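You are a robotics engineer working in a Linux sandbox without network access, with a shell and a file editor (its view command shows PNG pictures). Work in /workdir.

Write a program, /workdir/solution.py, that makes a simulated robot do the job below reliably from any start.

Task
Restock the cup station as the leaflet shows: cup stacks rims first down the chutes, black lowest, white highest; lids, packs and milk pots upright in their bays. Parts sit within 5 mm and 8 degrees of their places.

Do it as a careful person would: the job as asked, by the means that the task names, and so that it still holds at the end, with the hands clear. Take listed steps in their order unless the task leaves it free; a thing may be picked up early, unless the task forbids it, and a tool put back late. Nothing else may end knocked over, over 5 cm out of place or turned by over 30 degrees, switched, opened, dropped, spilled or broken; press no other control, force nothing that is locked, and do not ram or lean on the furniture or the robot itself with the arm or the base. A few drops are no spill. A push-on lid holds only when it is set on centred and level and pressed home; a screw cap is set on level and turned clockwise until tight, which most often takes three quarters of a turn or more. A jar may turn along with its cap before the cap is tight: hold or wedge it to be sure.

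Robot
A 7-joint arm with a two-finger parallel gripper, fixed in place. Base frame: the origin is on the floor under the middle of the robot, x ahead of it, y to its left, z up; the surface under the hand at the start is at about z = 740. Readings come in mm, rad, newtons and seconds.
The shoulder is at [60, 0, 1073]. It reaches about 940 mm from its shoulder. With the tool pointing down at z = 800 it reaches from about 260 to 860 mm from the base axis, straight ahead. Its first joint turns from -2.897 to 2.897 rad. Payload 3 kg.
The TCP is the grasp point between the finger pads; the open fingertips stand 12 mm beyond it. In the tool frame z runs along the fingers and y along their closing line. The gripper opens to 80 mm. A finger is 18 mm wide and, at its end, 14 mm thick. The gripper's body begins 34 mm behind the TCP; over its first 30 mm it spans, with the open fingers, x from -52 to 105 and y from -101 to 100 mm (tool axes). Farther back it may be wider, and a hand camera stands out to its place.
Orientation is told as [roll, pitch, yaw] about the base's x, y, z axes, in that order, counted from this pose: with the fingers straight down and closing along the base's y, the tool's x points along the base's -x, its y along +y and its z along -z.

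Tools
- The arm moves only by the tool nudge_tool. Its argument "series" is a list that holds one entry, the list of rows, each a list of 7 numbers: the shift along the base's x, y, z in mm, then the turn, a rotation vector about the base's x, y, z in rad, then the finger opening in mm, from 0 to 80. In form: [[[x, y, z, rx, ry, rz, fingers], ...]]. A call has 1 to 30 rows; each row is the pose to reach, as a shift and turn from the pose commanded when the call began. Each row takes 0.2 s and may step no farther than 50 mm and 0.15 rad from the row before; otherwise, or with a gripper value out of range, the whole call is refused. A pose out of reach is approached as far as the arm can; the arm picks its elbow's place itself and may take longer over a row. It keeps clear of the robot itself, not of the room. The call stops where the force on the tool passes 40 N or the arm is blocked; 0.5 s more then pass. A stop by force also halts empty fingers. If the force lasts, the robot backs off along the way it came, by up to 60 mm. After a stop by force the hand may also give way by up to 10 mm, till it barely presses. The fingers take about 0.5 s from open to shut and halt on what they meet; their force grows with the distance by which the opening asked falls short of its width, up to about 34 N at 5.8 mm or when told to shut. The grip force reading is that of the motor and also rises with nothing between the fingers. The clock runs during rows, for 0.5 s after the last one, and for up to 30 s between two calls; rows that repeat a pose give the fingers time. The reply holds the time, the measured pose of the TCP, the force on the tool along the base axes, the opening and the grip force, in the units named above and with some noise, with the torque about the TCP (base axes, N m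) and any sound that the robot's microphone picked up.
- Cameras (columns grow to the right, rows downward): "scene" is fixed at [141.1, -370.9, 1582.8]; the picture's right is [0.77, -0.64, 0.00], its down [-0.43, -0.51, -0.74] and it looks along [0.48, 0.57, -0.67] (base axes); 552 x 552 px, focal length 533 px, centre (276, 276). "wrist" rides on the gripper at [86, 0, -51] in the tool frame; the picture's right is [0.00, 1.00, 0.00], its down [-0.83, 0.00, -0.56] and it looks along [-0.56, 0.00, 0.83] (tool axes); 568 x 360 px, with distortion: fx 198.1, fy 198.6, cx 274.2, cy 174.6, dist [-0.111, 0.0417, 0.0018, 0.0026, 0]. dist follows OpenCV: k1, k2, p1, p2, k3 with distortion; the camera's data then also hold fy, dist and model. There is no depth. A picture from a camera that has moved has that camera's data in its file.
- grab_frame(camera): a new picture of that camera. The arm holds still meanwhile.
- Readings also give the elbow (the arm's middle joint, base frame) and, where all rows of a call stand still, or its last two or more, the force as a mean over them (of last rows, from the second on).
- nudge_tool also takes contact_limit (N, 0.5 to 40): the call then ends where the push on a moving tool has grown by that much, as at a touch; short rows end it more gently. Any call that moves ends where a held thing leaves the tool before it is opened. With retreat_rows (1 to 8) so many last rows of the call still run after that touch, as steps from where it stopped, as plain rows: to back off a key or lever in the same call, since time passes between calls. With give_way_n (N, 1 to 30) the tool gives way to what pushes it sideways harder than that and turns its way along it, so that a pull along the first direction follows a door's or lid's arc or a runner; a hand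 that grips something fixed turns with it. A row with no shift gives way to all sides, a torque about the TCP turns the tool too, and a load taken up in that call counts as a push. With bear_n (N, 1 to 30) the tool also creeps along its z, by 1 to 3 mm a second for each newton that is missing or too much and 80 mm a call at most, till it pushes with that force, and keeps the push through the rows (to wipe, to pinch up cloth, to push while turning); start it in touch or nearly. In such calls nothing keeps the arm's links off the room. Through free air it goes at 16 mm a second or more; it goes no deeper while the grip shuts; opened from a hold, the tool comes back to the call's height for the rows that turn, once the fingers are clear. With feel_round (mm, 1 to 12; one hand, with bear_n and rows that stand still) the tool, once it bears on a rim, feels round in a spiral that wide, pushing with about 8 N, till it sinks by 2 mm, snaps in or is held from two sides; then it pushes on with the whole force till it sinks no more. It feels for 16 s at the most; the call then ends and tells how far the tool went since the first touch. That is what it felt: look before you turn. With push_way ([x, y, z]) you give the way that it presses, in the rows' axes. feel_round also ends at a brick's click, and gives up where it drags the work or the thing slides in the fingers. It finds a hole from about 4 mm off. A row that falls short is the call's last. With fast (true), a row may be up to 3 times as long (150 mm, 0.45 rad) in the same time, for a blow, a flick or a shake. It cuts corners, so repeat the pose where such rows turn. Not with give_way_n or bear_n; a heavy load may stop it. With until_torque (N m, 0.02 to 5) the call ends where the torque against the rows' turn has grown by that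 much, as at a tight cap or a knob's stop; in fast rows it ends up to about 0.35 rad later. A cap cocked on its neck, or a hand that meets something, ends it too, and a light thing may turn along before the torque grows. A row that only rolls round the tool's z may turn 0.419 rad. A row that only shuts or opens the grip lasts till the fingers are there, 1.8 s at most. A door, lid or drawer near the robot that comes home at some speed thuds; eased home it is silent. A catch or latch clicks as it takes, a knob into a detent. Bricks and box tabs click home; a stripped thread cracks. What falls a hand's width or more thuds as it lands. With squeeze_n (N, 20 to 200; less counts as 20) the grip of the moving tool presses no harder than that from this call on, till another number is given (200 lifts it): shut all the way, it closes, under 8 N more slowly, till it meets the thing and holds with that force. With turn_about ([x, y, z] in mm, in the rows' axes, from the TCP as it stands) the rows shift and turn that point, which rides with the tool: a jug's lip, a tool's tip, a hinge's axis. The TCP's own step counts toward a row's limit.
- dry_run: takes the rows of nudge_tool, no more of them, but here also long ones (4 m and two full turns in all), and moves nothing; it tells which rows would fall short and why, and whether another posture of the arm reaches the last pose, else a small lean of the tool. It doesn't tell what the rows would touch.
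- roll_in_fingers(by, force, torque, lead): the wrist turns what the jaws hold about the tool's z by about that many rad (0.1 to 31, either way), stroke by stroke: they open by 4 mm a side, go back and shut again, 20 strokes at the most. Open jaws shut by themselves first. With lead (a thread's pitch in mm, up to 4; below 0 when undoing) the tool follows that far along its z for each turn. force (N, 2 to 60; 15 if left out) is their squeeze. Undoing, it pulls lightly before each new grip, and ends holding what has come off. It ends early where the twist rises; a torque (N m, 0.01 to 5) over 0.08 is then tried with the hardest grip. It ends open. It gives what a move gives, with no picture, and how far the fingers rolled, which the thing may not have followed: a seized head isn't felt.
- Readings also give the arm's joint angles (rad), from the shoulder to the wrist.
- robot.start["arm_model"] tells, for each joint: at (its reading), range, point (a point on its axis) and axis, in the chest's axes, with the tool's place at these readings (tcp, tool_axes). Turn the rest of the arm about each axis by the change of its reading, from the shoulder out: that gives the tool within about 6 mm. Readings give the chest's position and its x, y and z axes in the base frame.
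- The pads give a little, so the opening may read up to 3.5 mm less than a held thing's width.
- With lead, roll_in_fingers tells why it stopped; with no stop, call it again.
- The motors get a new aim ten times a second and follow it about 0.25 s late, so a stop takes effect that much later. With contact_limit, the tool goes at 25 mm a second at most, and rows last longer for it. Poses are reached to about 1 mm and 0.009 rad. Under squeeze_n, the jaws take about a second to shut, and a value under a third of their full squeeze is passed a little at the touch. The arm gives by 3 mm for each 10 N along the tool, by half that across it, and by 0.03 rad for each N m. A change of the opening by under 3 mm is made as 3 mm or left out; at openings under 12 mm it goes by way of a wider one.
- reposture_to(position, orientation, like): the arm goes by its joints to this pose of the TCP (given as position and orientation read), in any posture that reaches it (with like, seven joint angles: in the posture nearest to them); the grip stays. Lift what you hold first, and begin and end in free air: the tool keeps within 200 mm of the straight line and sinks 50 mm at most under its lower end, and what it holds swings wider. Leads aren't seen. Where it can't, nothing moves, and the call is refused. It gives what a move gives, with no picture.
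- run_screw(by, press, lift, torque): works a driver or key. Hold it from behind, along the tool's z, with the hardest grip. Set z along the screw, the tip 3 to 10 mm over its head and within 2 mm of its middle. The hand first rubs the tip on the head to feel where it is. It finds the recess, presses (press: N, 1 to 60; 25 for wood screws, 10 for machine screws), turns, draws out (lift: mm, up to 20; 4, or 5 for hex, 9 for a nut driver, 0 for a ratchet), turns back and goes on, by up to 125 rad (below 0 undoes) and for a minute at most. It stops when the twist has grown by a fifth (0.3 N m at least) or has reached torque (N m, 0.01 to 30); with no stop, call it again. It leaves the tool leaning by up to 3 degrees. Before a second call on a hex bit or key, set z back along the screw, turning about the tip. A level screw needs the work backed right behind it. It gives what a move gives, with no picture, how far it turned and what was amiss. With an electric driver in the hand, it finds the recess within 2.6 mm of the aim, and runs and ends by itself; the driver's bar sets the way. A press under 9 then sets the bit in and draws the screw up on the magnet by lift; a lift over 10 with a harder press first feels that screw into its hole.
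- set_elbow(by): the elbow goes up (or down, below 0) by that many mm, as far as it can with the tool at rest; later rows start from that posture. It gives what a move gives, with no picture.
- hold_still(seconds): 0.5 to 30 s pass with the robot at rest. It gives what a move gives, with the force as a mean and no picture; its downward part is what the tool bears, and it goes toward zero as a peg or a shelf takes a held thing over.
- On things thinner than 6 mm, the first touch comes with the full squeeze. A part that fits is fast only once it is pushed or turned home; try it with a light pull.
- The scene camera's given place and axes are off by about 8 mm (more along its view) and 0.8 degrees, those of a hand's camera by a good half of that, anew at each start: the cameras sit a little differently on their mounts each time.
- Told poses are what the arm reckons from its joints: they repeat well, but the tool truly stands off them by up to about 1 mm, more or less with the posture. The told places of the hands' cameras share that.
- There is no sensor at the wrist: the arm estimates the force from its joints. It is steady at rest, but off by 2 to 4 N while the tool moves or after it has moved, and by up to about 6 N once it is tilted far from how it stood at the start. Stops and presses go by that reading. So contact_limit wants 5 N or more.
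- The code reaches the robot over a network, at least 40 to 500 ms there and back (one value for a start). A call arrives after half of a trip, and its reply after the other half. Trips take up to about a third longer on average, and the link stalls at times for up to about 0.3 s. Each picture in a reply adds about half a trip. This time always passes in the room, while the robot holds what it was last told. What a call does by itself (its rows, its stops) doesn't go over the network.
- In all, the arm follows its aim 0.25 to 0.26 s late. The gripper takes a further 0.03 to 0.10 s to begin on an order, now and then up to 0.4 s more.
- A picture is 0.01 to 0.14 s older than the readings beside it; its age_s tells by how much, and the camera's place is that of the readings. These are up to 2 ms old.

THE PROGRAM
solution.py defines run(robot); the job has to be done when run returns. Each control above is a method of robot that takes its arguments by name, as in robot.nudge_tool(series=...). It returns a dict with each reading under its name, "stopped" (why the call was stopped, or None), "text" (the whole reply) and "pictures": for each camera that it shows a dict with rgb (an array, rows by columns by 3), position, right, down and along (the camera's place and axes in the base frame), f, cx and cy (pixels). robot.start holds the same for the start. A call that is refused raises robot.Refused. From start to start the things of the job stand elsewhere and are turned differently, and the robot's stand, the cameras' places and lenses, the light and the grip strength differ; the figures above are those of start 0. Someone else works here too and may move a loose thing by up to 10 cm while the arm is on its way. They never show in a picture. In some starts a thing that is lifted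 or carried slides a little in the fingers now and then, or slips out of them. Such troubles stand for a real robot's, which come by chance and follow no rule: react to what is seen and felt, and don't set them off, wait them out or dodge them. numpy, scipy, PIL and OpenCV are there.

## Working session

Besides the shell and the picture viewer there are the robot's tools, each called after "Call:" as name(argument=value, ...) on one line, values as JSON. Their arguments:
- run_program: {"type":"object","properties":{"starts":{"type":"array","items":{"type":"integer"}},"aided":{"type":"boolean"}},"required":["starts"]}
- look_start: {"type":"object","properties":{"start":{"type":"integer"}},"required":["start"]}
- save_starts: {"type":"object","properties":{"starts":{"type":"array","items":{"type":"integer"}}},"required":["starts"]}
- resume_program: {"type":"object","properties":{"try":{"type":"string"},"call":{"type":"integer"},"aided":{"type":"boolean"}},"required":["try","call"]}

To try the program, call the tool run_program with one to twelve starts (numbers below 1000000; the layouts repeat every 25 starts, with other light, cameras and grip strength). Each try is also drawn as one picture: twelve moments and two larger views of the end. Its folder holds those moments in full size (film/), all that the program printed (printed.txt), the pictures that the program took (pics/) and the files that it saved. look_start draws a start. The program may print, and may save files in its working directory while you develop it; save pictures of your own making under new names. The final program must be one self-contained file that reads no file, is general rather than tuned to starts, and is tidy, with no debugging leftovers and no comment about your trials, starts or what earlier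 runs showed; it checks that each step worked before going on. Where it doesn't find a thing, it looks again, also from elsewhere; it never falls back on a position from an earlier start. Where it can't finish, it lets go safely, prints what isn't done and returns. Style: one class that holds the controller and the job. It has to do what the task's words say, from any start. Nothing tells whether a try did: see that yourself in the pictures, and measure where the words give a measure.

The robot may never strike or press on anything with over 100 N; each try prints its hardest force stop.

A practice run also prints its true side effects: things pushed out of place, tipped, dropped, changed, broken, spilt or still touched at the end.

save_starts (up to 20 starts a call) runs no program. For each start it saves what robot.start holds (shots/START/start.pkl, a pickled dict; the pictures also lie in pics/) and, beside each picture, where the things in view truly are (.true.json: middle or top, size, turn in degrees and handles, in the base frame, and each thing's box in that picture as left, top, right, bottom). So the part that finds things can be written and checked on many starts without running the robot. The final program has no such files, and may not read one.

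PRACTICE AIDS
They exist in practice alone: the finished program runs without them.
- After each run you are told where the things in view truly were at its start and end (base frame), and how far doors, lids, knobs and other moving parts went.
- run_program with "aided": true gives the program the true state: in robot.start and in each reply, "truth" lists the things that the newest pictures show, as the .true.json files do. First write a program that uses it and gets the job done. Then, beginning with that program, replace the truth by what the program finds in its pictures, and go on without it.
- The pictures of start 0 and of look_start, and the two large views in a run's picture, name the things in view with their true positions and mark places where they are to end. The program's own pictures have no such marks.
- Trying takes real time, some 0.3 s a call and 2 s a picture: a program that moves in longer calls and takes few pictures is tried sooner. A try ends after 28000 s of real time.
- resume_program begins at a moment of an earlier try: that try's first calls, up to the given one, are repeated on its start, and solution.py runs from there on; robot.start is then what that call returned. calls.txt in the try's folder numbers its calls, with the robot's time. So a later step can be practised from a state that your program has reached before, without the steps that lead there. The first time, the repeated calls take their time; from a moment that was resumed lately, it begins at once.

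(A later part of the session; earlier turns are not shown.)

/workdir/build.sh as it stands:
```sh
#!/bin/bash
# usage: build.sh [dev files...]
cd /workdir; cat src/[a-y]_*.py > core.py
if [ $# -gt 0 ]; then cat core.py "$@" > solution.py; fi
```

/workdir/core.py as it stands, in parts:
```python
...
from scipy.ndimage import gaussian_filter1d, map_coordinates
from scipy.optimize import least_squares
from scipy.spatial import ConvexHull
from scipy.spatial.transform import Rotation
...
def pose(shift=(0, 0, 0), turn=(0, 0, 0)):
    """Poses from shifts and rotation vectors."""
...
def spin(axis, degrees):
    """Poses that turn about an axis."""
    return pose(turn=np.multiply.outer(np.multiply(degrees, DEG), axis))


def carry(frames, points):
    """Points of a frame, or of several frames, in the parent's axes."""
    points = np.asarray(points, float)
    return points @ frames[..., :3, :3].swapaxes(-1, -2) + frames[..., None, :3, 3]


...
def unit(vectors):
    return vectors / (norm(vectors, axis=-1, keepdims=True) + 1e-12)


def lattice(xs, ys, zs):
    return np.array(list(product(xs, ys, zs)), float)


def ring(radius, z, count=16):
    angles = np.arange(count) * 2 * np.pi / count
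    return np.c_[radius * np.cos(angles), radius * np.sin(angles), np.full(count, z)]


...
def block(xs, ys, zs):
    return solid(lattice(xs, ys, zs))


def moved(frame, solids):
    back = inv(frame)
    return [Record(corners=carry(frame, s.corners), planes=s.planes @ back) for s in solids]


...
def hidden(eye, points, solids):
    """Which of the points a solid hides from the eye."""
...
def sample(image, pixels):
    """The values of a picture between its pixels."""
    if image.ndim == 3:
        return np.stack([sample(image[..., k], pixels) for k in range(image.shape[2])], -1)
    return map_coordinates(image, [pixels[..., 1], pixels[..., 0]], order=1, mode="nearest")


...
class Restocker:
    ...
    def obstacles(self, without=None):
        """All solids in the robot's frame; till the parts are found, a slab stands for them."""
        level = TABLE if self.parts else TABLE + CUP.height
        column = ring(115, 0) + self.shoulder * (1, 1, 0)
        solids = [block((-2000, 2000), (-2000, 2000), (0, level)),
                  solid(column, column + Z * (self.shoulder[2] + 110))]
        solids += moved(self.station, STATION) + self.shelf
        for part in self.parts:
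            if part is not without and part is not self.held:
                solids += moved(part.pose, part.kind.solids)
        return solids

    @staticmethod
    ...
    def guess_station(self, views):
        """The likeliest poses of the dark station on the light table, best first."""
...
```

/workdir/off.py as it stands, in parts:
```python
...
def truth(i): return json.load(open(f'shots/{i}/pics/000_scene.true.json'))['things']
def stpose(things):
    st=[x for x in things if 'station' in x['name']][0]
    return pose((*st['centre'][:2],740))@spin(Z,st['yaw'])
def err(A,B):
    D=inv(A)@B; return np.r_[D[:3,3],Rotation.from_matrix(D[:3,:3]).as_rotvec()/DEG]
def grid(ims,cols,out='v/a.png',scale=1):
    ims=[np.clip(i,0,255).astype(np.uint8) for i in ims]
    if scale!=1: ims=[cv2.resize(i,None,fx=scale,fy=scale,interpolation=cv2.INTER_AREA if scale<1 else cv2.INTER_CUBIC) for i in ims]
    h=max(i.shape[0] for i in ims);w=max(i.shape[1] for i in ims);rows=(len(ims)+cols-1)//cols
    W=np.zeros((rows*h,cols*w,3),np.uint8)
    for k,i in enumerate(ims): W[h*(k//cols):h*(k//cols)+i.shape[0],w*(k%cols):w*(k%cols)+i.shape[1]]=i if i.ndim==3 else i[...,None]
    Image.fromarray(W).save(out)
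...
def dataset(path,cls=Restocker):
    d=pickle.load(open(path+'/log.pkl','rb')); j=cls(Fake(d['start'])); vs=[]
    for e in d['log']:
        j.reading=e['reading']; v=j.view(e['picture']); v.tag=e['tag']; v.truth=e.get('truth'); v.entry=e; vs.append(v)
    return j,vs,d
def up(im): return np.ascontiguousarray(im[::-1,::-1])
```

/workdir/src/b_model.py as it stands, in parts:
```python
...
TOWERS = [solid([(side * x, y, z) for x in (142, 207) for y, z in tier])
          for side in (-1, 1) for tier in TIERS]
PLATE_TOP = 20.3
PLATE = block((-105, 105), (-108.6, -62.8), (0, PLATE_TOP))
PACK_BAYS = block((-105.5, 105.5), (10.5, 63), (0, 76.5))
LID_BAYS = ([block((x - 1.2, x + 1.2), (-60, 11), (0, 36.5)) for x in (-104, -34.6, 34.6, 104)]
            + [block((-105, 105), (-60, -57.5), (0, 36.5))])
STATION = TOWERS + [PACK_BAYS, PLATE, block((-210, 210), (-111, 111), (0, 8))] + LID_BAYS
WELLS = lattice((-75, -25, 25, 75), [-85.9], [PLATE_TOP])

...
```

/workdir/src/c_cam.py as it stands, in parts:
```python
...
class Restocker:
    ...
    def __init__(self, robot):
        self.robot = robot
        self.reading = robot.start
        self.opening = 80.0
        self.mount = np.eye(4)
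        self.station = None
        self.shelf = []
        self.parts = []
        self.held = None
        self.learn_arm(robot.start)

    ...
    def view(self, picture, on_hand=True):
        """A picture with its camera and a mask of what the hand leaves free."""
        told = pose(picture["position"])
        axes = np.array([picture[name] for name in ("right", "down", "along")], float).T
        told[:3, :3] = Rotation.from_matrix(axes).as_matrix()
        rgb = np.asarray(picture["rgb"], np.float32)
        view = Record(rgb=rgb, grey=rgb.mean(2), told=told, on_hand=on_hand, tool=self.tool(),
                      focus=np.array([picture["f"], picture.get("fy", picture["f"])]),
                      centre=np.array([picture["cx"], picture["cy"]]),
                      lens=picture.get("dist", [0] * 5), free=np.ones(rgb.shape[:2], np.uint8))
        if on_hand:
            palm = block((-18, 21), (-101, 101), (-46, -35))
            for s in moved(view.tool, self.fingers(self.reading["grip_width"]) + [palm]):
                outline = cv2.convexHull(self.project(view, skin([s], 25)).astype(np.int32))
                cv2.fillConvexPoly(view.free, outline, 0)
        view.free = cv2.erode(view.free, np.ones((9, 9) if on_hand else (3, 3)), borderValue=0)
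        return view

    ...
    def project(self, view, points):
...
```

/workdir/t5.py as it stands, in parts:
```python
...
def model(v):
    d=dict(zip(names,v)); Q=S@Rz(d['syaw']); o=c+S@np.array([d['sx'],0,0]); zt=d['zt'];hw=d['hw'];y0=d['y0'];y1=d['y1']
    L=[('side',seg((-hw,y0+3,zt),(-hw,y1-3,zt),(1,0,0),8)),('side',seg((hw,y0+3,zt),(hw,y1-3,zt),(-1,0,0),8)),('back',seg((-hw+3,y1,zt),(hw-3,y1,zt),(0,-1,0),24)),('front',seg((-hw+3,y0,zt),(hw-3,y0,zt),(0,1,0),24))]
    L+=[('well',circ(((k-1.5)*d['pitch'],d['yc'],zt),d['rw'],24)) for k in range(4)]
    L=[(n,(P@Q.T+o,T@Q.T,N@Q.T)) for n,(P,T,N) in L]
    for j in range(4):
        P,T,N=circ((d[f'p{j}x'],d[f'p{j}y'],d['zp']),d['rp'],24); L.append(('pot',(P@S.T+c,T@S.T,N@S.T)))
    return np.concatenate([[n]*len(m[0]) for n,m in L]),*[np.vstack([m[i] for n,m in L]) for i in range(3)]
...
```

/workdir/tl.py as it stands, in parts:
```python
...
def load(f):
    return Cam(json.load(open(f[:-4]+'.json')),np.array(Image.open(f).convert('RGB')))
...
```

View /workdir/v/a.png

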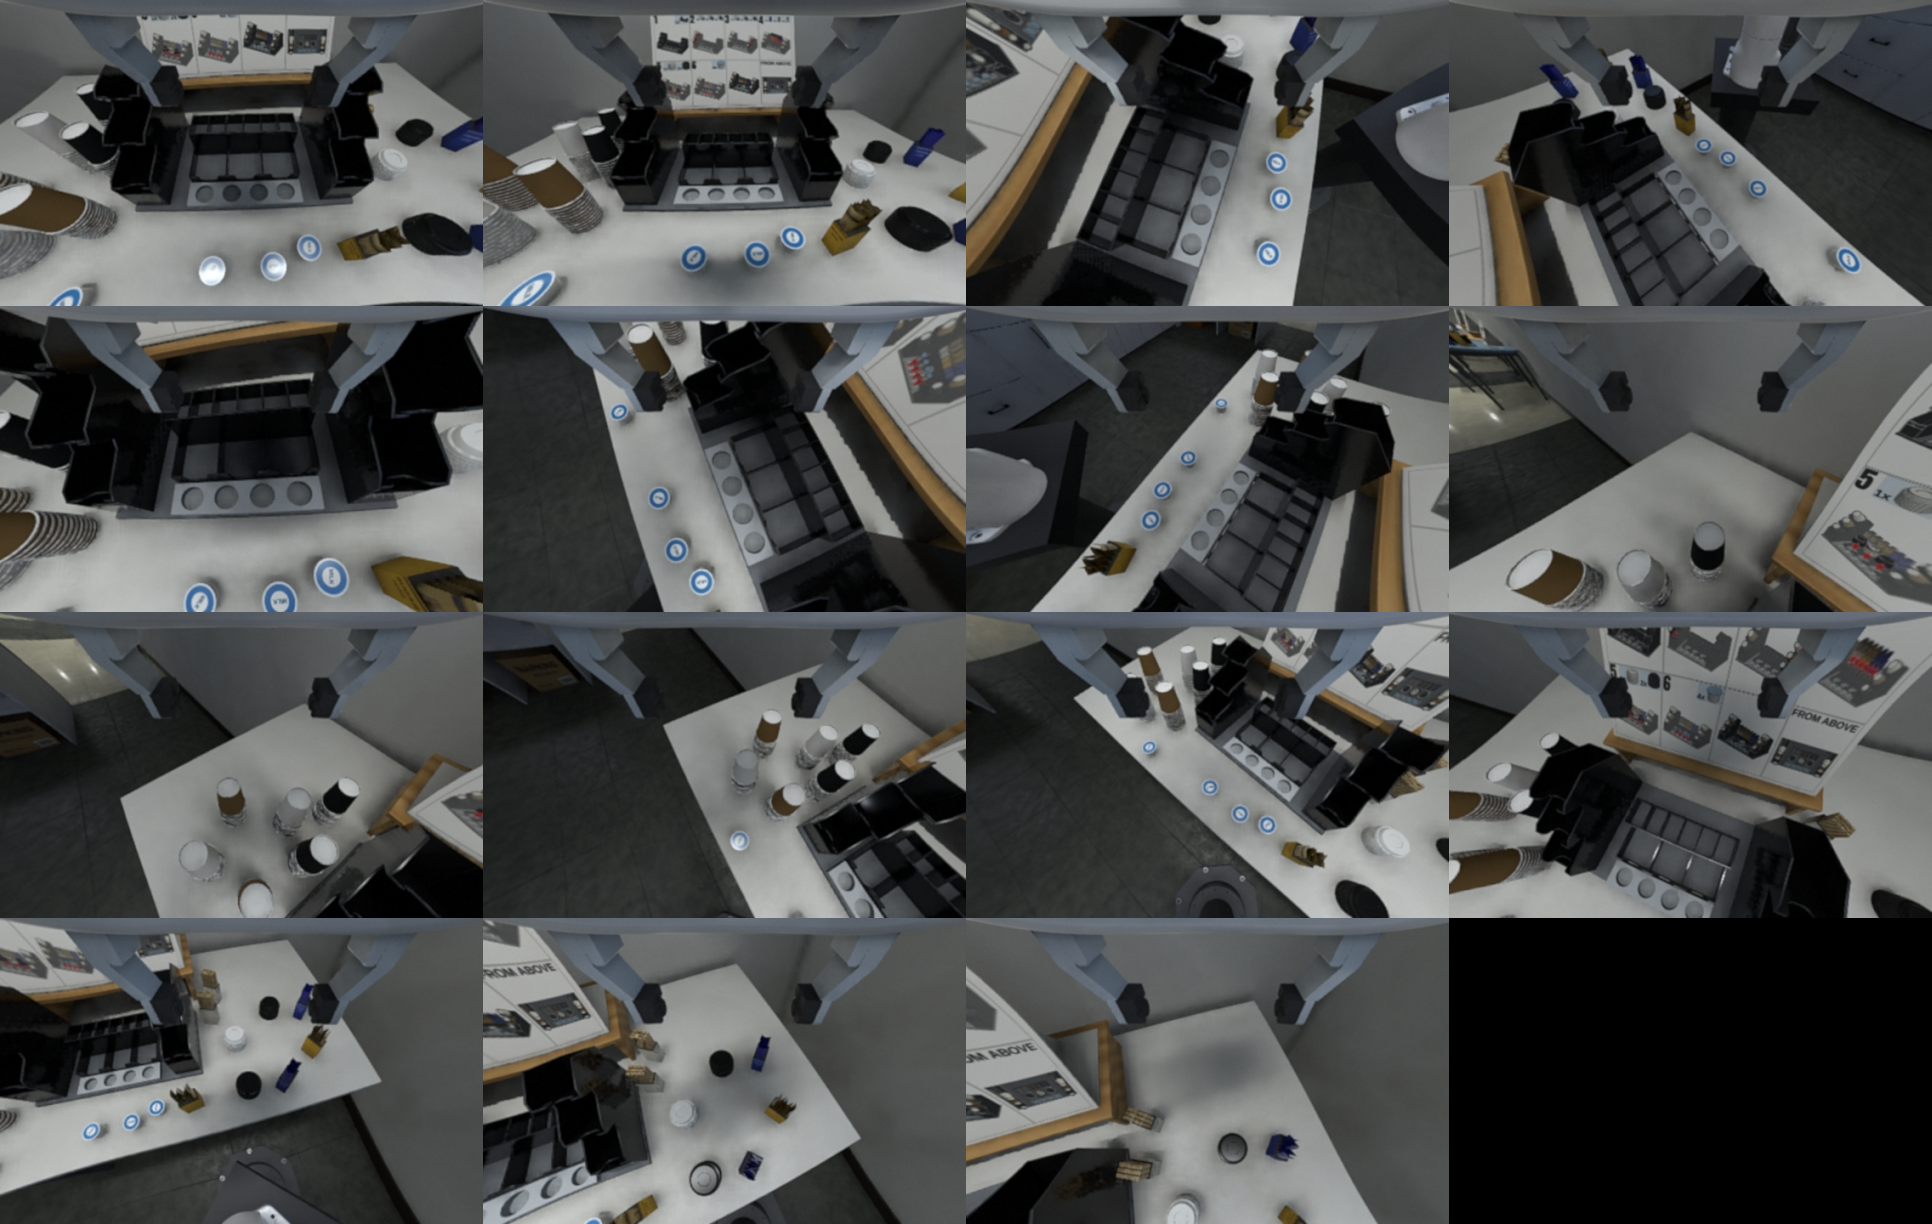

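```bash
cd /workdir; cat >> src/a_head.py <<'E'

def edge(corners, contrast=0, step=4.0, closed=True):
    """Samples along a line that has its inside on the left, as seen by the camera.

    Each row holds a point, the line's direction and the contrast: 1 where the
    inside is the lighter, -1 where it is the darker and 0 where it may be either.
    """
    corners = np.asarray(corners, float)
    if closed:
        corners = np.vstack([corners, corners[:1]])
    legs = np.diff(corners, axis=0)
    ends = np.cumsum(norm(legs, axis=1))
    count = max(2, int(ends[-1] / step))
    along = (np.arange(count) + 0.5) * ends[-1] / count
    leg = np.searchsorted(ends, along)
    way = unit(legs[leg])
    return np.c_[corners[leg + 1] - way * (ends[leg] - along)[:, None], way, np.full(count, contrast)]


def silhouette(corners, eye, contrast=0, step=4.0):
    """The outline of a convex body as seen from a point."""
    ahead = unit(corners.mean(0) - eye)
    right = unit(np.cross(ahead, (0.1, 0.2, 1)))
    rays = corners - eye
    flat = rays @ np.array([right, np.cross(right, ahead)]).T / np.maximum(rays @ ahead, 1)[:, None]
    return edge(corners[ConvexHull(flat).vertices], contrast, step)

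E
cat >> src/c_cam.py <<'E'
    # ----- matching models to pictures -----

    def cast(self, view, frames, edges):
        """Where edge samples fall in a picture, and the direction toward their inside."""
        pixels = self.project(view, carry(frames, edges[:, :3]))
        way = unit(self.project(view, carry(frames, edges[:, :3] + 0.3 * edges[:, 3:6])) - pixels)
        return pixels, way[..., ::-1] * (1, -1)

    @staticmethod
    def pick_pixels(image, pixels):
        columns = np.clip(pixels[..., 0] + 0.5, 0, image.shape[1] - 1).astype(int)
        rows = np.clip(pixels[..., 1] + 0.5, 0, image.shape[0] - 1).astype(int)
        return image[rows, columns]

    def in_sight(self, view, points, solids):
        seen = self.pick_pixels(view.free, self.project(view, points)) > 0
        return seen & ~hidden(self.eye(view)[:3, 3], points, solids)

    def agreement(self, view, frames, edges):
        """For each pose of a model, how well each of its samples lies on an edge, up to 1."""
        pixels, inward = self.cast(view, frames, edges)
        slopes = self.pick_pixels(view.slopes, pixels)
        across = np.einsum("...cd,...d->...c", slopes, inward)
        power = (slopes ** 2).sum((-1, -2))
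        fit = (across ** 2).sum(-1) / (power + 1e-9)
        score = (2 * fit - 1) * power / (power + view.grain ** 2)
        score = np.where(across.sum(-1) * edges[:, 6] < 0, np.minimum(score, 0), score)
        return np.maximum(score, -0.2) * self.pick_pixels(view.free, pixels)

    def trace(self, view, frame, edges, reach):
        """The nearest edges in a picture: their pixels, normals and trust."""
        pixels, inward = self.cast(view, frame, edges)
        steps = np.arange(-reach - 0.5, reach + 0.51, 0.25)
        line = pixels[:, None] + steps[:, None] * inward[:, None]
        side = 0.8 * inward[:, None, ::-1] * (1, -1)
        profile = sum(sample(view.rgb, line + k * side) for k in (-1, 0, 1)) / 3
        slope = gaussian_filter1d(profile[:, 4:] - profile[:, :-4], 1.2, axis=1, mode="nearest")
        strength = norm(slope, axis=2) * (slope.sum(2) * edges[:, 6:] >= 0)
        peak = np.zeros(strength.shape, bool)
        peak[:, 1:-1] = (strength[:, 1:-1] > strength[:, :-2]) & (strength[:, 1:-1] >= strength[:, 2:])
        liking = peak * strength * np.exp(-(steps[2:-2] / reach) ** 2)
        best = np.clip(liking.argmax(1), 1, strength.shape[1] - 2)
        before, at, after = (strength[np.arange(len(best)), best + k] for k in (-1, 0, 1))
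        offset = steps[best + 2] + 0.125 * (before - after) / np.minimum(before - 2 * at + after, -1e-6)
        trust = peak.any(1) * np.clip(at / (3 * view.grain) - 0.4, 0, 1)
        return pixels + (offset * (trust > 0))[:, None] * inward, inward, trust

    def fit(self, views, model, place, slack, reaches=(4, 2.5, 1.5, 1.5)):
        """The numbers that lay a model's edges on those in the pictures.

        place(numbers) gives the model's pose, model(view, pose) its edges in sight, and
        slack how far each number may be expected to lie from zero.
        """
        slack = np.asarray(slack, float)
        numbers = np.zeros(len(slack))
        for reach in reaches:
            frame = place(numbers)
            matches = []
            for view in views:
                edges = model(view, frame)
                if len(edges):
                    matches.append((view, edges[:, :3], *self.trace(view, frame, edges, reach)))

            def misses(values):
                trial = place(values)
                gaps = [((self.project(view, carry(trial, points)) - pixels) * normals).sum(1)
                        for view, points, pixels, normals, _ in matches]
                return np.concatenate([*gaps, values / slack])

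            trust = np.concatenate([*(match[4] for match in matches), np.ones(len(slack))])
            for _ in range(5):
                miss = misses(numbers)
                rates = np.transpose([misses(numbers + step) - miss for step in np.diag(slack * 0.01)])
                weights = trust / (1 + (miss / (0.25 * reach)) ** 2)
                weights[-len(slack):] = 1
                normal = rates.T * weights
                numbers = numbers - np.linalg.solve(normal @ rates, normal @ miss) * slack * 0.01
        miss = misses(numbers)[:-len(slack)]
        return numbers, float((trust[:-len(slack)] * (np.abs(miss) < 0.8)).sum() / max(len(miss), 1))

E
python3 - <<'E'
s=open('/workdir/src/c_cam.py').read()
s=s.replace('''        if on_hand:
            palm''','''        smooth = cv2.GaussianBlur(rgb, (0, 0), 0.9)
        view.slopes = np.stack(np.gradient(smooth, axis=(1, 0)), -1)
        view.grain = max(1.5, 2 * float(np.median(norm(view.slopes, axis=(2, 3)))))
        if on_hand:
            palm''')
open('/workdir/src/c_cam.py','w').write(s)
s=open('/workdir/src/a_head.py').read()
s=s.replace("from scipy.optimize import least_squares\n","")
open('/workdir/src/a_head.py','w').write(s)
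E
cat >> src/f_station.py <<'E'
    def station_edges(self, view, frame):
        """The edges of the milk plate, its wells and the station's foot that are in sight."""
        eye = carry(inv(frame), [self.eye(view)[:3, 3]])[0]
        rims = np.vstack([edge(ring(WELL_RADIUS, 0, 48)[::-1] + well, 1) for well in WELLS])
        plate = edge(PLATE.corners[[1, 5, 7, 3]], 1)
        edges = np.vstack([rims, plate])
        facing = (np.cross(edges[:, 3:6], Z) * unit(eye - edges[:, :3])).sum(1)
        edges = edges[np.r_[facing[:len(rims)] > -0.1, facing[len(rims):] < 0]]
        edges = np.vstack([edges, silhouette(FOOT.corners, eye, -1, 8)])
        solids = moved(frame, TOWERS + [PACK_BAYS] + LID_BAYS) + self.shelf_top + self.part_solids()
        return edges[self.in_sight(view, carry(frame, edges[:, :3] + Z * 0.1), solids)]

    def seek_station(self, view, span, degrees):
        """The pose near the one believed at which the station's edges fit a picture best."""
        edges = self.station_edges(view, self.station)
        shifts = np.arange(-span, span + 1, 2.5)
        pivot = pose(WELLS.mean(0))
        best = (-1, self.station)
        for yaw in np.arange(-degrees, degrees + 0.1, 1.25):
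            frames = self.station @ pivot @ pose(lattice(shifts, shifts, [0])) @ spin(Z, yaw) @ inv(pivot)
            scores = self.agreement(view, frames, edges[::2]).mean(1)
            best = max(best, (scores.max(), frames[scores.argmax()]), key=lambda entry: entry[0])
        return best

E
python3 - <<'E'
s=open('/workdir/src/b_model.py').read()
s=s.replace("STATION = TOWERS + [PACK_BAYS, PLATE, block((-210, 210), (-111, 111), (0, 8))] + LID_BAYS","FOOT = block((-210, 210), (-111, 111), (0, 8))\nSTATION = TOWERS + [PACK_BAYS, PLATE, FOOT] + LID_BAYS\nWELL_RADIUS = 17.0")
open('/workdir/src/b_model.py','w').write(s)
s=open('/workdir/src/e_path.py').read()
s=s.replace('''        solids += moved(self.station, STATION) + self.shelf
        for part in self.parts:
            if part is not without and part is not self.held:
                solids += moved(part.pose, part.kind.solids)
        return solids
''','''        return solids + moved(self.station, STATION) + self.shelf + self.part_solids(without)

    def part_solids(self, without=None):
        return [s for part in self.parts if part is not without
                for s in moved(part.pose, part.kind.solids)]
''')
open('/workdir/src/e_path.py','w').write(s)
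s=open('/workdir/src/c_cam.py').read()
s=s.replace("        self.shelf = []\n","        self.shelf = []\n        self.shelf_top = []\n")
open('/workdir/src/c_cam.py','w').write(s)
E
./build.sh; cat > o4.py <<'E'
from off import *
import core
out={}
for i in range(1,13):
    j,vs,d=dataset(f'runs/009_start{i}'); p=d['start']['pictures']; j.reading=d['start']; t=time.time()
    j.station=j.guess_station([j.view(p['wrist']),j.view(p['scene'],False)])[0][1]
    cal=[v for v in vs if v.tag=='cal']
    s0,j.station=j.seek_station(cal[0],40,7.5)
    found=[j.seek_station(v,20,2.5) for v in cal]
    marks=np.vstack([WELLS,lattice((-200,200),[-111],[0])]); st=j.station
    pix=[j.project(v,carry(f,marks)) for v,(_,f) in zip(cal,found)]
    def place(x):
        j.mount=pose(x[:3],x[3:6]); return st@pose((x[6],x[7],0),(0,0,x[8]))
    from scipy.optimize import least_squares
    sl=np.array([4,4,4,.01,.01,.01,10,10,.05])
    def res(x):
        f=place(x); return np.concatenate([(j.project(v,carry(f,marks))-q).ravel() for v,q in zip(cal,pix)]+[x/sl])
    x0=least_squares(res,np.zeros(9),loss='soft_l1',x_scale=sl).x
    x,q=j.fit(cal,j.station_edges,lambda x:place(x0+x),sl); x=x+x0; j.station=place(x)
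    print(i,np.array([s for s,_ in found]),'q',round(q,2),x0[:3],x[:3],x[3:6]*1000,err(stpose(truth(i)),j.station)[[0,1,5]],round(time.time()-t,1),round(cal[0].grain,1))
    out[i]=(j.mount,j.station)
pickle.dump(out,open('cal.pkl','wb'))
E
python3 o4.py
```

```text
1 [0.89 0.92 0.78 0.71 0.92 0.85 0.73] q 0.81 [2.38 4.07 1.94] [ 1.96  3.96 -1.28] [-4.59  7.72 -4.07] [0.32 1.02 0.25] 2.9 3.9
2 [0.88 0.9  0.8  0.74 0.84 0.87 0.7 ] q 0.8 [3.09 2.55 1.62] [1.68 0.7  4.34] [-11.54  13.66   7.8 ] [-0.16  1.24 -0.18] 2.6 4.1
3 [0.89 0.92 0.83 0.72 0.79 0.82 0.65] q 0.83 [ 7.32 -0.06  0.22] [2.77 0.4  3.09] [ 3.79 15.51  6.57] [-0.84  0.36  0.25] 2.7 4.8
4 [0.86 0.85 0.77 0.64 0.8  0.77 0.67] q 0.77 [-2.45  3.66  1.82] [-5.6   1.08  1.05] [-4.19  9.45  3.19] [-0.53  0.5   0.08] 2.7 4.5
5 [0.92 0.92 0.84 0.73 0.93 0.86 0.67] q 0.83 [-2.66  1.26  0.41] [-2.12  0.13 -1.95] [-1.28  6.16 -5.51] [-0.98  1.21  0.22] 2.9 3.6
6 [0.94 0.95 0.84 0.82 0.9  0.86 0.77] q 0.81 [ 3.51 -1.09 -0.82] [ 2.84 -5.44 -0.82] [-7.18  5.92 -1.09] [-0.16 -0.26  0.13] 2.7 3.0
7 [0.95 0.93 0.73 0.7  0.86 0.81 0.7 ] q 0.82 [0.03 2.81 0.93] [-1.68  2.22 -3.17] [-10.87  10.98   4.04] [ 1.21 -0.21 -0.33] 2.8 3.2
8 [0.9  0.9  0.8  0.67 0.83 0.82 0.7 ] q 0.78 [-1.77 -2.67 -1.  ] [-1.19 -2.3  -0.98] [-4.16  0.76 -0.29] [ 0.12 -1.04 -0.16] 2.7 5.3
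9 [0.9  0.91 0.78 0.65 0.82 0.83 0.62] q 0.85 [6.74 0.42 0.34] [ 2.29  0.54 -0.52] [-6.84 18.8   6.16] [-0.11 -0.17  0.08] 2.6 4.7
10 [0.83 0.86 0.8  0.57 0.69 0.76 0.69] q 0.7 [-0.2  -1.07 -0.45] [ 5.2  -1.56  6.24] [ -1.15 -16.29  -7.07] [2.   0.68 0.08] 2.6 4.2
11 [0.93 0.93 0.79 0.65 0.91 0.84 0.71] q 0.85 [5.69 4.39 2.11] [ 6.66  5.36 -3.01] [ 1.05  0.86 -4.02] [-0.36  1.47  0.66] 2.6 3.1
12 [0.9  0.91 0.82 0.8  0.85 0.79 0.75] q 0.77 [0.5  3.99 1.54] [0.55 2.37 5.15] [ 3.96 -2.94  1.96] [0.48 0.96 0.06] 2.6 4.5
```

```bash
cd /workdir; cat > o5.py <<'E'
from off import *
import core
cal=pickle.load(open('cal.pkl','rb'))
def cls(e):
    p=e[:,:3]; out=np.full(len(p),'',object)
    out[:]='well'; 
    pl=(p[:,2]>15)
    out[pl&(np.abs(p[:,0])>100)&(np.abs(e[:,4])>.9)]='pside'; out[pl&(p[:,1]>-65)&(np.abs(e[:,3])>.9)]='pback'; out[pl&(p[:,1]<-106)&(np.abs(e[:,3])>.9)]='pfront'
    f=~pl; z=np.where(p[:,2]>4,'T','B')
    for k in np.flatnonzero(f): out[k]=('fside' if abs(e[k,4])>.9 else 'fback' if p[k,1]>0 else 'ffront')+z[k]
    return out
names=['well','pside','pback','pfront','fsideT','fsideB','fbackT','fbackB','ffrontT','ffrontB']; print(names); ims=[]
for i in range(1,13):
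    j,vs,d=dataset(f'runs/009_start{i}'); j.mount,j.station=cal[i]; vs=[v for v in vs if v.tag=='cal']; m0,st=cal[i]
    def place(x):
        j.mount=m0@pose(x[:3],x[3:6]); return st@pose((x[6],x[7],0),(0,0,x[8]))
    x,q=j.fit(vs,j.station_edges,place,np.array([4,4,4,.01,.01,.01,10,10,.05]),(3,2,1.5,1.5)); j.station=place(x)
    R={n:[] for n in names}; pv=[]
    for v in vs:
        e=j.station_edges(v,j.station); px,n,t=j.trace(v,j.station,e,2); p0,_=j.cast(v,j.station,e); r=((px-p0)*n).sum(1); c=cls(e)
        for k in np.flatnonzero(t>.5): R[c[k]].append(r[k])
        pv.append(np.median(np.abs(r[t>.5])))
        if i==10:
            im=cv2.resize(v.rgb**.7*255**.3,None,fx=3,fy=3,interpolation=cv2.INTER_CUBIC)
            for a,tt in zip(p0,t): cv2.circle(im,tuple(((a+.5)*3-.5).round().astype(int).tolist()),1,(0,255,0) if tt>.5 else (255,0,0),-1)
            c0=(j.project(v,carry(j.station,[(0,-60,20)]))[0]*3).astype(int); im=np.pad(im,((400,400),(400,400),(0,0))); ims.append(up(im[c0[1]+150:c0[1]+650,c0[0]+80:c0[0]+720]))
    print(i,' '.join(f'{np.median(R[n]):5.2f}' if len(R[n])>5 else '  -  ' for n in names),np.array(pv),x[[0,1,2,6,7]])
grid(ims[:6],3)
E
python3 o5.py
```

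```text
['well', 'pside', 'pback', 'pfront', 'fsideT', 'fsideB', 'fbackT', 'fbackB', 'ffrontT', 'ffrontB']
1  0.12 -0.00 -0.12  0.15  0.75   -    1.29   -   -0.63 -0.68 [0.26 0.19 0.23 0.19 0.19 0.2  0.22] [-0.09 -0.1  -0.03 -0.15 -0.04]
2  0.05 -0.02 -0.14  0.15  0.20   -    0.83   -   -0.66 -0.74 [0.29 0.27 0.2  0.19 0.29 0.2  0.13] [-0.07 -0.06  0.02  0.19 -0.02]
3  0.08  0.05 -0.20  0.13  0.82   -    0.13   -   -0.58 -0.74 [0.24 0.25 0.18 0.22 0.22 0.21 0.2 ] [-0.45  0.26  0.13  0.18 -0.  ]
4  0.08 -0.00 -0.15  0.24  0.55   -    0.96   -   -0.61 -0.70 [0.22 0.22 0.24 0.21 0.27 0.25 0.15] [-0.4  -0.17 -0.06 -0.15 -0.01]
5  0.05  0.04 -0.29  0.08  0.90   -    0.81   -   -0.69 -0.67 [0.3  0.26 0.22 0.25 0.26 0.19 0.45] [ 0.14 -0.24 -0.08  0.06 -0.01]
6  0.06  0.00 -0.16  0.17  1.04   -    1.41   -   -0.82 -0.76 [0.22 0.24 0.23 0.26 0.25 0.22 0.15] [-0.18 -0.33 -0.07  0.05 -0.01]
7  0.11  0.01 -0.08  0.19  0.61   -    1.10   -   -0.56 -0.67 [0.29 0.13 0.23 0.23 0.22 0.29 0.17] [-0.25 -0.2  -0.08  0.14 -0.02]
8  0.07  0.04 -0.16  0.22  1.10   -    1.55   -   -0.66 -0.63 [0.23 0.27 0.21 0.17 0.19 0.27 0.14] [0.04 0.03 0.02 0.03 0.01]
9  0.10  0.04 -0.16  0.21  0.47   -    0.14   -   -0.51 -0.75 [0.24 0.24 0.24 0.24 0.26 0.19 0.24] [-0.22  0.06 -0.03  0.36 -0.06]
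10  0.07  0.11 -0.19  0.07   -     -    0.10   -   -0.71 -0.54 [0.35 0.78 0.23 0.12 0.74 0.19 0.36] [ 0.88  0.2   0.48 -0.06  0.  ]
11  0.12 -0.00 -0.13  0.24  0.58   -    0.78   -   -0.49 -0.63 [0.21 0.24 0.23 0.21 0.23 0.23 0.26] [ 0.11 -0.   -0.03  0.01  0.  ]
12  0.02 -0.01 -0.15  0.23   -     -    1.28   -   -0.97 -0.90 [0.3  0.26 0.22 0.21 0.27 0.24 0.15] [ 0.01 -0.04  0.01  0.11  0.01]
```

View /workdir/v/a.png

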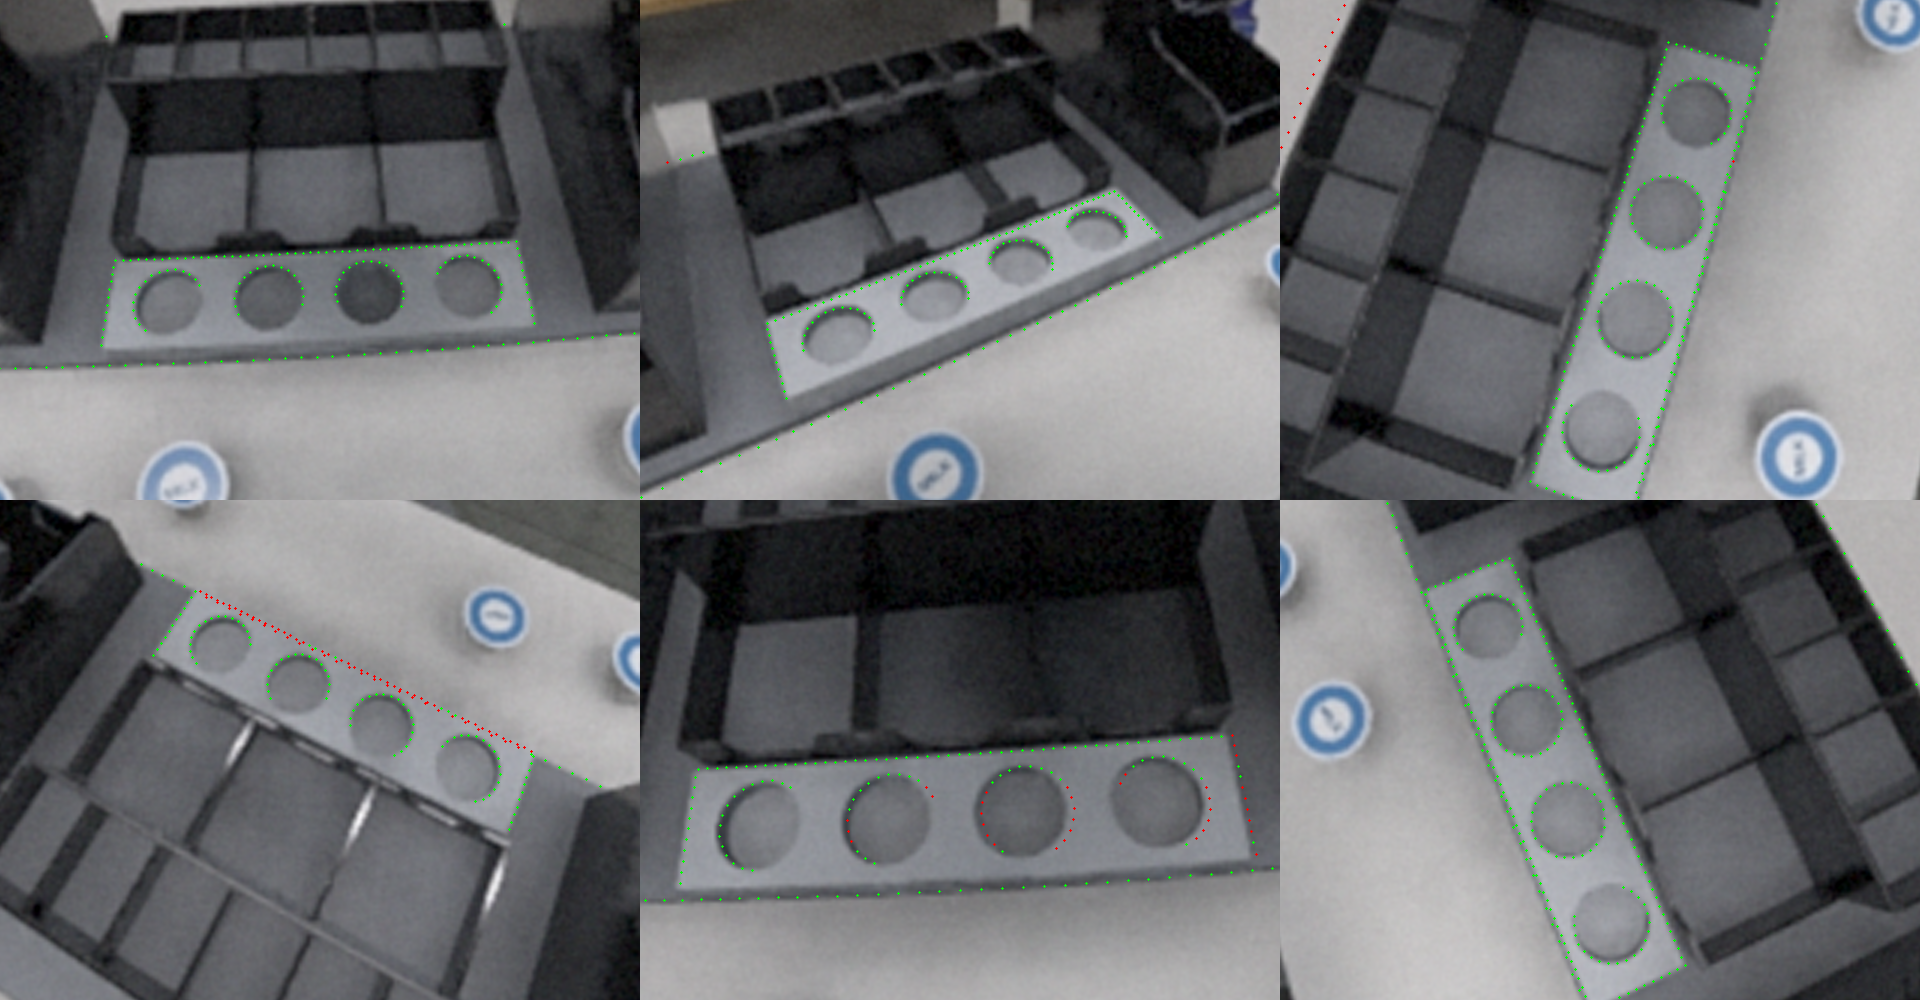

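```bash
cd /workdir; cat > o6.py <<'E'
from off import *
import core
from scipy.optimize import least_squares
from scipy.sparse import lil_matrix
cal=pickle.load(open('cal.pkl','rb')); D=[]
sl=np.array([4,4,4,.01,.01,.01,10,10,.05])
for i in range(1,13):
    j,vs,d=dataset(f'runs/009_start{i}'); j.mount,j.station=cal[i]; vs=[v for v in vs if v.tag=='cal']
    for rep in range(2):
        pix=[j.project(v,carry(j.seek_station(v,15,1.25)[1],WELLS)) for v in vs]; st=j.station
        def place(x):
            j.mount=pose(x[:3],x[3:6]); return st@pose((x[6],x[7],0),(0,0,x[8]))
        def res(x):
            f=place(x); return np.concatenate([(j.project(v,carry(f,WELLS))-q).ravel() for v,q in zip(vs,pix)]+[x/sl])
        x0=least_squares(res,np.zeros(9),loss='soft_l1',x_scale=sl).x; j.station=place(x0)
    x,q=j.fit(vs,j.station_edges,lambda x:place(x0+x),sl); j.station=place(x+x0); D.append([i,j,vs,st,x+x0])
    print(i,round(q,2),x[:3],end='; ')
names='rw pitch zt hw y0 y1 fw yf yb fz bw by bz'.split(); g=np.array([17,50,20.3,105,-108.6,-62.8,209,-112,108,8,105.5,63,76.5])
def model(g):
    rw,pitch,zt,hw,y0,y1,fw,yf,yb,fz,bw,by,bz=g
    def line(a,b,c,n): 
        a=np.array(a,float);b=np.array(b,float);t=(np.arange(n)+.5)/n; return np.c_[a+t[:,None]*(b-a),np.tile(unit(b-a),(n,1)),np.full(n,c)]
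    def rect(w,a,b,z,c,n,m): return np.vstack([line((-w,a,z),(w,a,z),c,n),line((w,a,z),(w,b,z),c,m),line((w,b,z),(-w,b,z),c,n),line((-w,b,z),(-w,a,z),c,m)])
    a=np.arange(24)*np.pi/12
    W=np.vstack([np.c_[(k-1.5)*pitch+rw*np.cos(a),-85.9+rw*np.sin(a),0*a+zt,np.sin(a),-np.cos(a),0*a,0*a+1] for k in range(4)])
    L=[W,rect(hw,y0,y1,zt,1,40,10),rect(fw,yf,yb,fz,-1,50,25),rect(fw,yf,yb,0,-1,50,25),line((bw,by,bz),(-bw,by,bz),-1,30)]
    return np.vstack(L),np.concatenate([[k]*len(l) for k,l in enumerate(L)])
for reach in (3,2,1.5):
    E,kind=model(g); obs=[]
    for n,(i,j,vs,st,x) in enumerate(D):
        j.mount=pose(x[:3],x[3:6]); f=st@pose((x[6],x[7],0),(0,0,x[8]))
        for v in vs:
            eye=carry(inv(f),[j.eye(v)[:3,3]])[0]; face=(np.cross(E[:,3:6],Z)*unit(eye-E[:,:3])).sum(1)
            ok=np.choose(kind,[face>-.1,face<0,face<0,face>0,face<0])&j.in_sight(v,carry(f,E[:,:3]+Z*.1),moved(f,TOWERS+[PACK_BAYS]+LID_BAYS+[PLATE]))
            px,nn,t=j.trace(v,f,E,reach); k=np.flatnonzero(ok&(t>.6)); obs.append((n,v,k,px[k],nn[k]))
    def res(w):
        E,_=model(w[:len(g)]); out=[]; F=[]
        for n,dd in enumerate(D):
            x=w[len(g)+9*n:][:9]; dd[1].mount=pose(x[:3],x[3:6]); F.append(carry(dd[3]@pose((x[6],x[7],0),(0,0,x[8])),E[:,:3]))
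        return np.concatenate([((D[n][1].project(v,F[n][k])-px)*nn).sum(1) for n,v,k,px,nn in obs])
    own=np.concatenate([[n]*len(k) for n,v,k,_,_ in obs]); J=lil_matrix((len(own),len(g)+9*len(D)),dtype=int); J[:,:len(g)]=1
    for n in range(len(D)): J[np.flatnonzero(own==n),len(g)+9*n:len(g)+9*n+9]=1
    r=least_squares(res,np.concatenate([g]+[d[4] for d in D]),jac_sparsity=J,loss='cauchy',f_scale=.35,x_scale=np.r_[np.ones(len(g)),np.tile(sl/4,len(D))],max_nfev=25)
    g=r.x[:len(g)]
    for n,d in enumerate(D): d[4]=r.x[len(g)+9*n:][:9]
    print(); print(dict(zip(names,g.round(2).tolist())),np.median(np.abs(r.fun)))
for n,(i,j,vs,st,x) in enumerate(D):
    f=st@pose((x[6],x[7],0),(0,0,x[8])); cal[i]=(pose(x[:3],x[3:6]),f); print(i,x[:3],x[3:6]*1000,err(stpose(truth(i)),f)[[0,1,5]],np.median(np.abs(r.fun[own==n])).round(2))
print(np.mean([d[4] for d in D],0)[:6]*[1,1,1,1e3,1e3,1e3]); pickle.dump(cal,open('cal.pkl','wb'))
E
time python3 o6.py
```

```text
1 0.81 [-0.21  0.14 -0.46]; 2 0.8 [-1.29 -0.97  0.33]; 3 0.83 [-1.29  0.72  0.69]; 4 0.77 [-2.82 -0.46  0.14]; 5 0.83 [-1.11 -0.59 -0.51]; 6 0.81 [-0.26 -2.28 -0.47]; 7 0.82 [-1.95 -0.91 -0.9 ]; 8 0.78 [-0.29 -1.03 -0.31]; 9 0.85 [-1.47 -0.57 -0.37]; 10 0.7 [ 6.05 -0.47  1.1 ]; 11 0.85 [ 1.3   1.14 -0.64]; 12 0.77 [0.42 0.97 0.87]; 
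{'rw': 17.13, 'pitch': 49.9, 'zt': 20.24, 'hw': 104.98, 'y0': -108.33, 'y1': -62.53, 'fw': 208.89, 'yf': -112.03, 'yb': 108.72, 'fz': 7.95, 'bw': 105.5, 'by': 63.18, 'bz': 76.67} 0.1825154462181732

{'rw': 17.13, 'pitch': 49.9, 'zt': 20.24, 'hw': 104.97, 'y0': -108.32, 'y1': -62.52, 'fw': 208.81, 'yf': -112.03, 'yb': 108.89, 'fz': 7.6, 'bw': 105.5, 'by': 63.16, 'bz': 76.71} 0.17958256371942816

{'rw': 17.13, 'pitch': 49.9, 'zt': 20.21, 'hw': 104.97, 'y0': -108.31, 'y1': -62.52, 'fw': 208.8, 'yf': -112.04, 'yb': 109.04, 'fz': 7.34, 'bw': 105.5, 'by': 63.13, 'bz': 76.75} 0.1755169158785178
1 [ 1.97  3.84 -1.06] [-4.93  7.14 -1.89] [0.5  1.07 0.14] 0.16
2 [1.77 0.72 4.69] [-11.21  12.8    7.39] [-0.18  1.16 -0.14] 0.18
3 [2.7  0.51 3.34] [ 4.27 15.2   7.07] [-0.75  0.35  0.21] 0.17
4 [-5.49  0.9   1.23] [-4.66  9.05  1.63] [-0.71  0.52  0.24] 0.17
5 [-1.95 -0.02 -2.06] [-1.97  4.28 -0.44] [-0.47  1.24 -0.08] 0.19
6 [ 2.72 -5.67 -0.97] [-7.99  5.4   1.52] [ 0.03 -0.35  0.04] 0.14
7 [-1.53  2.07 -2.94] [-11.19   9.94   5.02] [ 1.3  -0.18 -0.38] 0.19
8 [-1.02 -2.17 -1.12] [-3.83  0.09  0.27] [ 0.09 -1.06 -0.14] 0.16
9 [ 2.23  0.6  -0.25] [-6.6  18.14  7.78] [-0.04 -0.14  0.06] 0.18
10 [ 5.19 -1.02  6.11] [  0.29 -15.87  -6.74] [1.81 0.59 0.18] 0.27
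11 [ 6.53  5.19 -2.51] [ 0.88  0.88 -1.89] [-0.27  1.59  0.61] 0.16
12 [0.56 2.27 4.57] [ 3.05 -3.02  1.15] [0.4  0.75 0.14] 0.18
[ 1.14  0.6   0.75 -3.66  5.33  1.74]
real	0m24.336s
user	0m31.284s
sys	0m0.816s
```

```bash
cd /workdir; sed -i 's/^PLATE_TOP = 20.3/PLATE_TOP = 20.2/; s/(-108.6, -62.8)/(-108.3, -62.5)/; s/^FOOT = .*/FOOT = block((-208.8, 208.8), (-112, 109), (0, 7.4))/; s/^WELL_RADIUS = .*/WELL_RADIUS = 17.1/; s/(-75, -25, 25, 75)/(-74.85, -24.95, 24.95, 74.85)/' src/b_model.py; ./build.sh; cat > o7.py <<'E'
from off import *
cal=pickle.load(open('cal.pkl','rb')); sl=np.array([4,4,4,.01,.01,.01,10,10,.05])
for i in (10,5,7,1):
    j,vs,d=dataset(f'runs/009_start{i}'); j.mount,j.station=cal[i]; vs=[v for v in vs if v.tag=='cal']; st=j.station@pose(WELLS.mean(0)); back=pose(-WELLS.mean(0))
    for v in vs:
        x,q=j.fit([v],j.station_edges,lambda x:st@pose(x[:3],x[3:])@back,[5,5,5,.02,.02,.02],(5,4,3,2,1.5))
        print(i,x[:3],x[3:]*1000,round(q,2),v.entry['picture'].get('age_s'),np.array(v.entry['reading']['joint angles']))
E
python3 o7.py; grep -c . runs/009_start10/calls.txt; head -c 1500 runs/009_start10/calls.txt
```

```text
10 [-0.22  0.21  0.14] [ -1.64 -16.14  -4.  ] 0.99 0.042 [ 0.42 -0.23 -0.01  2.52 -0.01  0.84  0.46]
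10 [-0.14  1.45  1.19] [ -8.59 -13.23 -11.38] 1.0 0.044 [ 0.67 -0.41  0.04  2.75 -0.48  0.72  1.52]
10 [-0.44 -0.24  0.07] [-15.12  -0.22   0.84] 1.0 0.036 [ 0.17 -0.09 -0.01  2.46  0.45  0.89  1.11]
10 [0.41 0.27 0.19] [ 2.66  3.   -2.87] 0.65 0.028 [ 0.44 -0.24 -0.04  2.48 -0.01  0.82 -3.23]
10 [-2.46  0.26  0.51] [-10.17 -16.28  -1.1 ] 1.0 0.046 [0.26 0.1  0.04 2.35 0.18 0.83 0.2 ]
10 [-0.51 -0.09  0.34] [  4.27 -13.3   -2.48] 0.99 0.035 [ 0.52  0.14  0.04  2.12 -0.23  1.18 -0.52]
10 [1.1  0.42 0.25] [14.61 -3.26 -5.95] 0.71 0.044 [ 0.45 -0.23 -0.05  2.44 -0.12  0.91 -1.67]
5 [ 0.29 -0.23  0.28] [4.01 2.06 0.72] 1.0 0.043 [-0.23 -0.2  -0.05  2.5  -0.02  0.85  0.62]
5 [0.21 0.34 0.21] [ 0.57  2.26 -0.45] 1.0 0.035 [-0.08 -0.53 -0.01  2.88 -0.46  0.59  1.15]
5 [ 0.36 -0.06  0.73] [ 0.03 -1.86  0.41] 1.0 0.031 [-0.51 -0.12 -0.03  2.49  0.48  0.83  1.23]
5 [-0.01  0.09  0.01] [3.04 2.36 0.73] 0.85 0.051 [-0.07 -0.22 -0.24  2.44 -0.03  0.84 -3.51]
5 [-0.1   0.02  0.03] [-3.41  1.03  0.6 ] 1.0 0.03 [-0.37  0.1  -0.04  2.35  0.25  0.81  0.26]
5 [-0.12 -0.2   0.02] [-0.79 -0.43 -0.7 ] 1.0 0.055 [-0.17  0.19  0.    2.05 -0.19  1.21 -0.43]
5 [-0.52  0.7   0.25] [-2.23  3.98 -0.85] 0.76 0.028 [-0.23 -0.2  -0.06  2.4  -0.12  0.93 -1.53]
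7 [ 0.16 -0.28 -0.16] [ 5.25  3.61 -6.83] 0.99 0.127 [-0.91 -0.12  0.02  2.4   0.    0.86  0.68]
7 [ 0.35  0.13 -0.09] [-6.4   4.98  3.31] 0.99 0.115 [-0.69 -0.4   0.    2.77 -0.49  0.6   1.26]
7 [-0.06 -0.11 -0.13] [-0.16 -0.53  0.73] 0.98 0.103 [-1.05 -0.07 -0.08  2.44  0.49  0.8   1.31]
7 [ 0.26 -0.09 -0.16] [10.88 -5.01  1.89] 0.84 0.105 [-0.83 -0.13 -0.08  2.36  0.03  0.84 -3.47]
7 [ 0.22 -0.01 -0.15] [-2.25  4.07  1.72] 1.0 0.124 [-0.93  0.19 -0.03  2.21  0.09  0.88  0.1 ]
7 [-0.34  0.02 -0.58] [-11.8    4.19  -0.96] 0.97 0.126 [-0.79  0.28 -0.01  1.92 -0.16  1.26 -0.39]
7 [-0.16  0.2   0.16] [-3.8  -2.29 -0.98] 0.78 0.107 [-0.87 -0.12 -0.04  2.31 -0.11  0.95 -1.45]
1 [-0.11  0.12  0.09] [-1.13 -0.16  0.63] 0.99 0.077 [ 0.61 -0.23 -0.01  2.52 -0.    0.85  0.63]
1 [-0.02  0.14  0.05] [3.16 1.08 0.6 ] 1.0 0.08 [ 0.86 -0.55 -0.06  2.88 -0.51  0.63  1.24]
1 [ 0.2 -0.1 -0.3] [-2.56 -3.53 -0.01] 0.99 0.077 [ 0.34 -0.15 -0.    2.54  0.49  0.82  1.25]
1 [-0.01 -0.15 -0.54] [ 6.6  -1.84 -0.18] 0.82 0.072 [ 0.72 -0.25 -0.14  2.48 -0.01  0.83 -3.48]
1 [-0.05 -0.05 -0.27] [1.34 1.55 0.5 ] 1.0 0.093 [0.54 0.1  0.   2.34 0.07 0.84 0.08]
1 [-0.03 -0.14  0.11] [-0.22  1.1  -1.07] 0.99 0.079 [ 0.6   0.17  0.1   2.08 -0.19  1.21 -0.39]
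1 [-0.01  0.33  0.16] [-0.22  1.78 -1.68] 0.82 0.096 [ 0.55 -0.23  0.04  2.44 -0.1   0.93 -1.5 ]
35
1 3.7 s reposture_to
2 4.1 s grab_frame
3 6.9 s reposture_to
4 7.3 s grab_frame
5 9.9 s reposture_to
6 10.3 s grab_frame
7 14.6 s reposture_to
8 18.7 s reposture_to
9 19.0 s grab_frame
10 22.7 s reposture_to
11 26.1 s reposture_to
12 26.7 s grab_frame
13 29.0 s reposture_to
14 29.4 s grab_frame
15 32.4 s reposture_to
16 32.8 s grab_frame
17 35.2 s reposture_to
18 37.5 s reposture_to
19 38.0 s grab_frame
20 39.7 s reposture_to
21 40.1 s grab_frame
22 42.2 s reposture_to
23 42.7 s grab_frame
24 45.2 s reposture_to
25 45.7 s grab_frame
26 47.9 s reposture_to
27 50.0 s reposture_to
28 50.4 s grab_frame
29 52.7 s reposture_to
30 54.8 s reposture_to
31 55.1 s grab_frame
32 57.5 s reposture_to
33 57.9 s grab_frame
34 60.8 s reposture_to
35 61.2 s grab_frame
```

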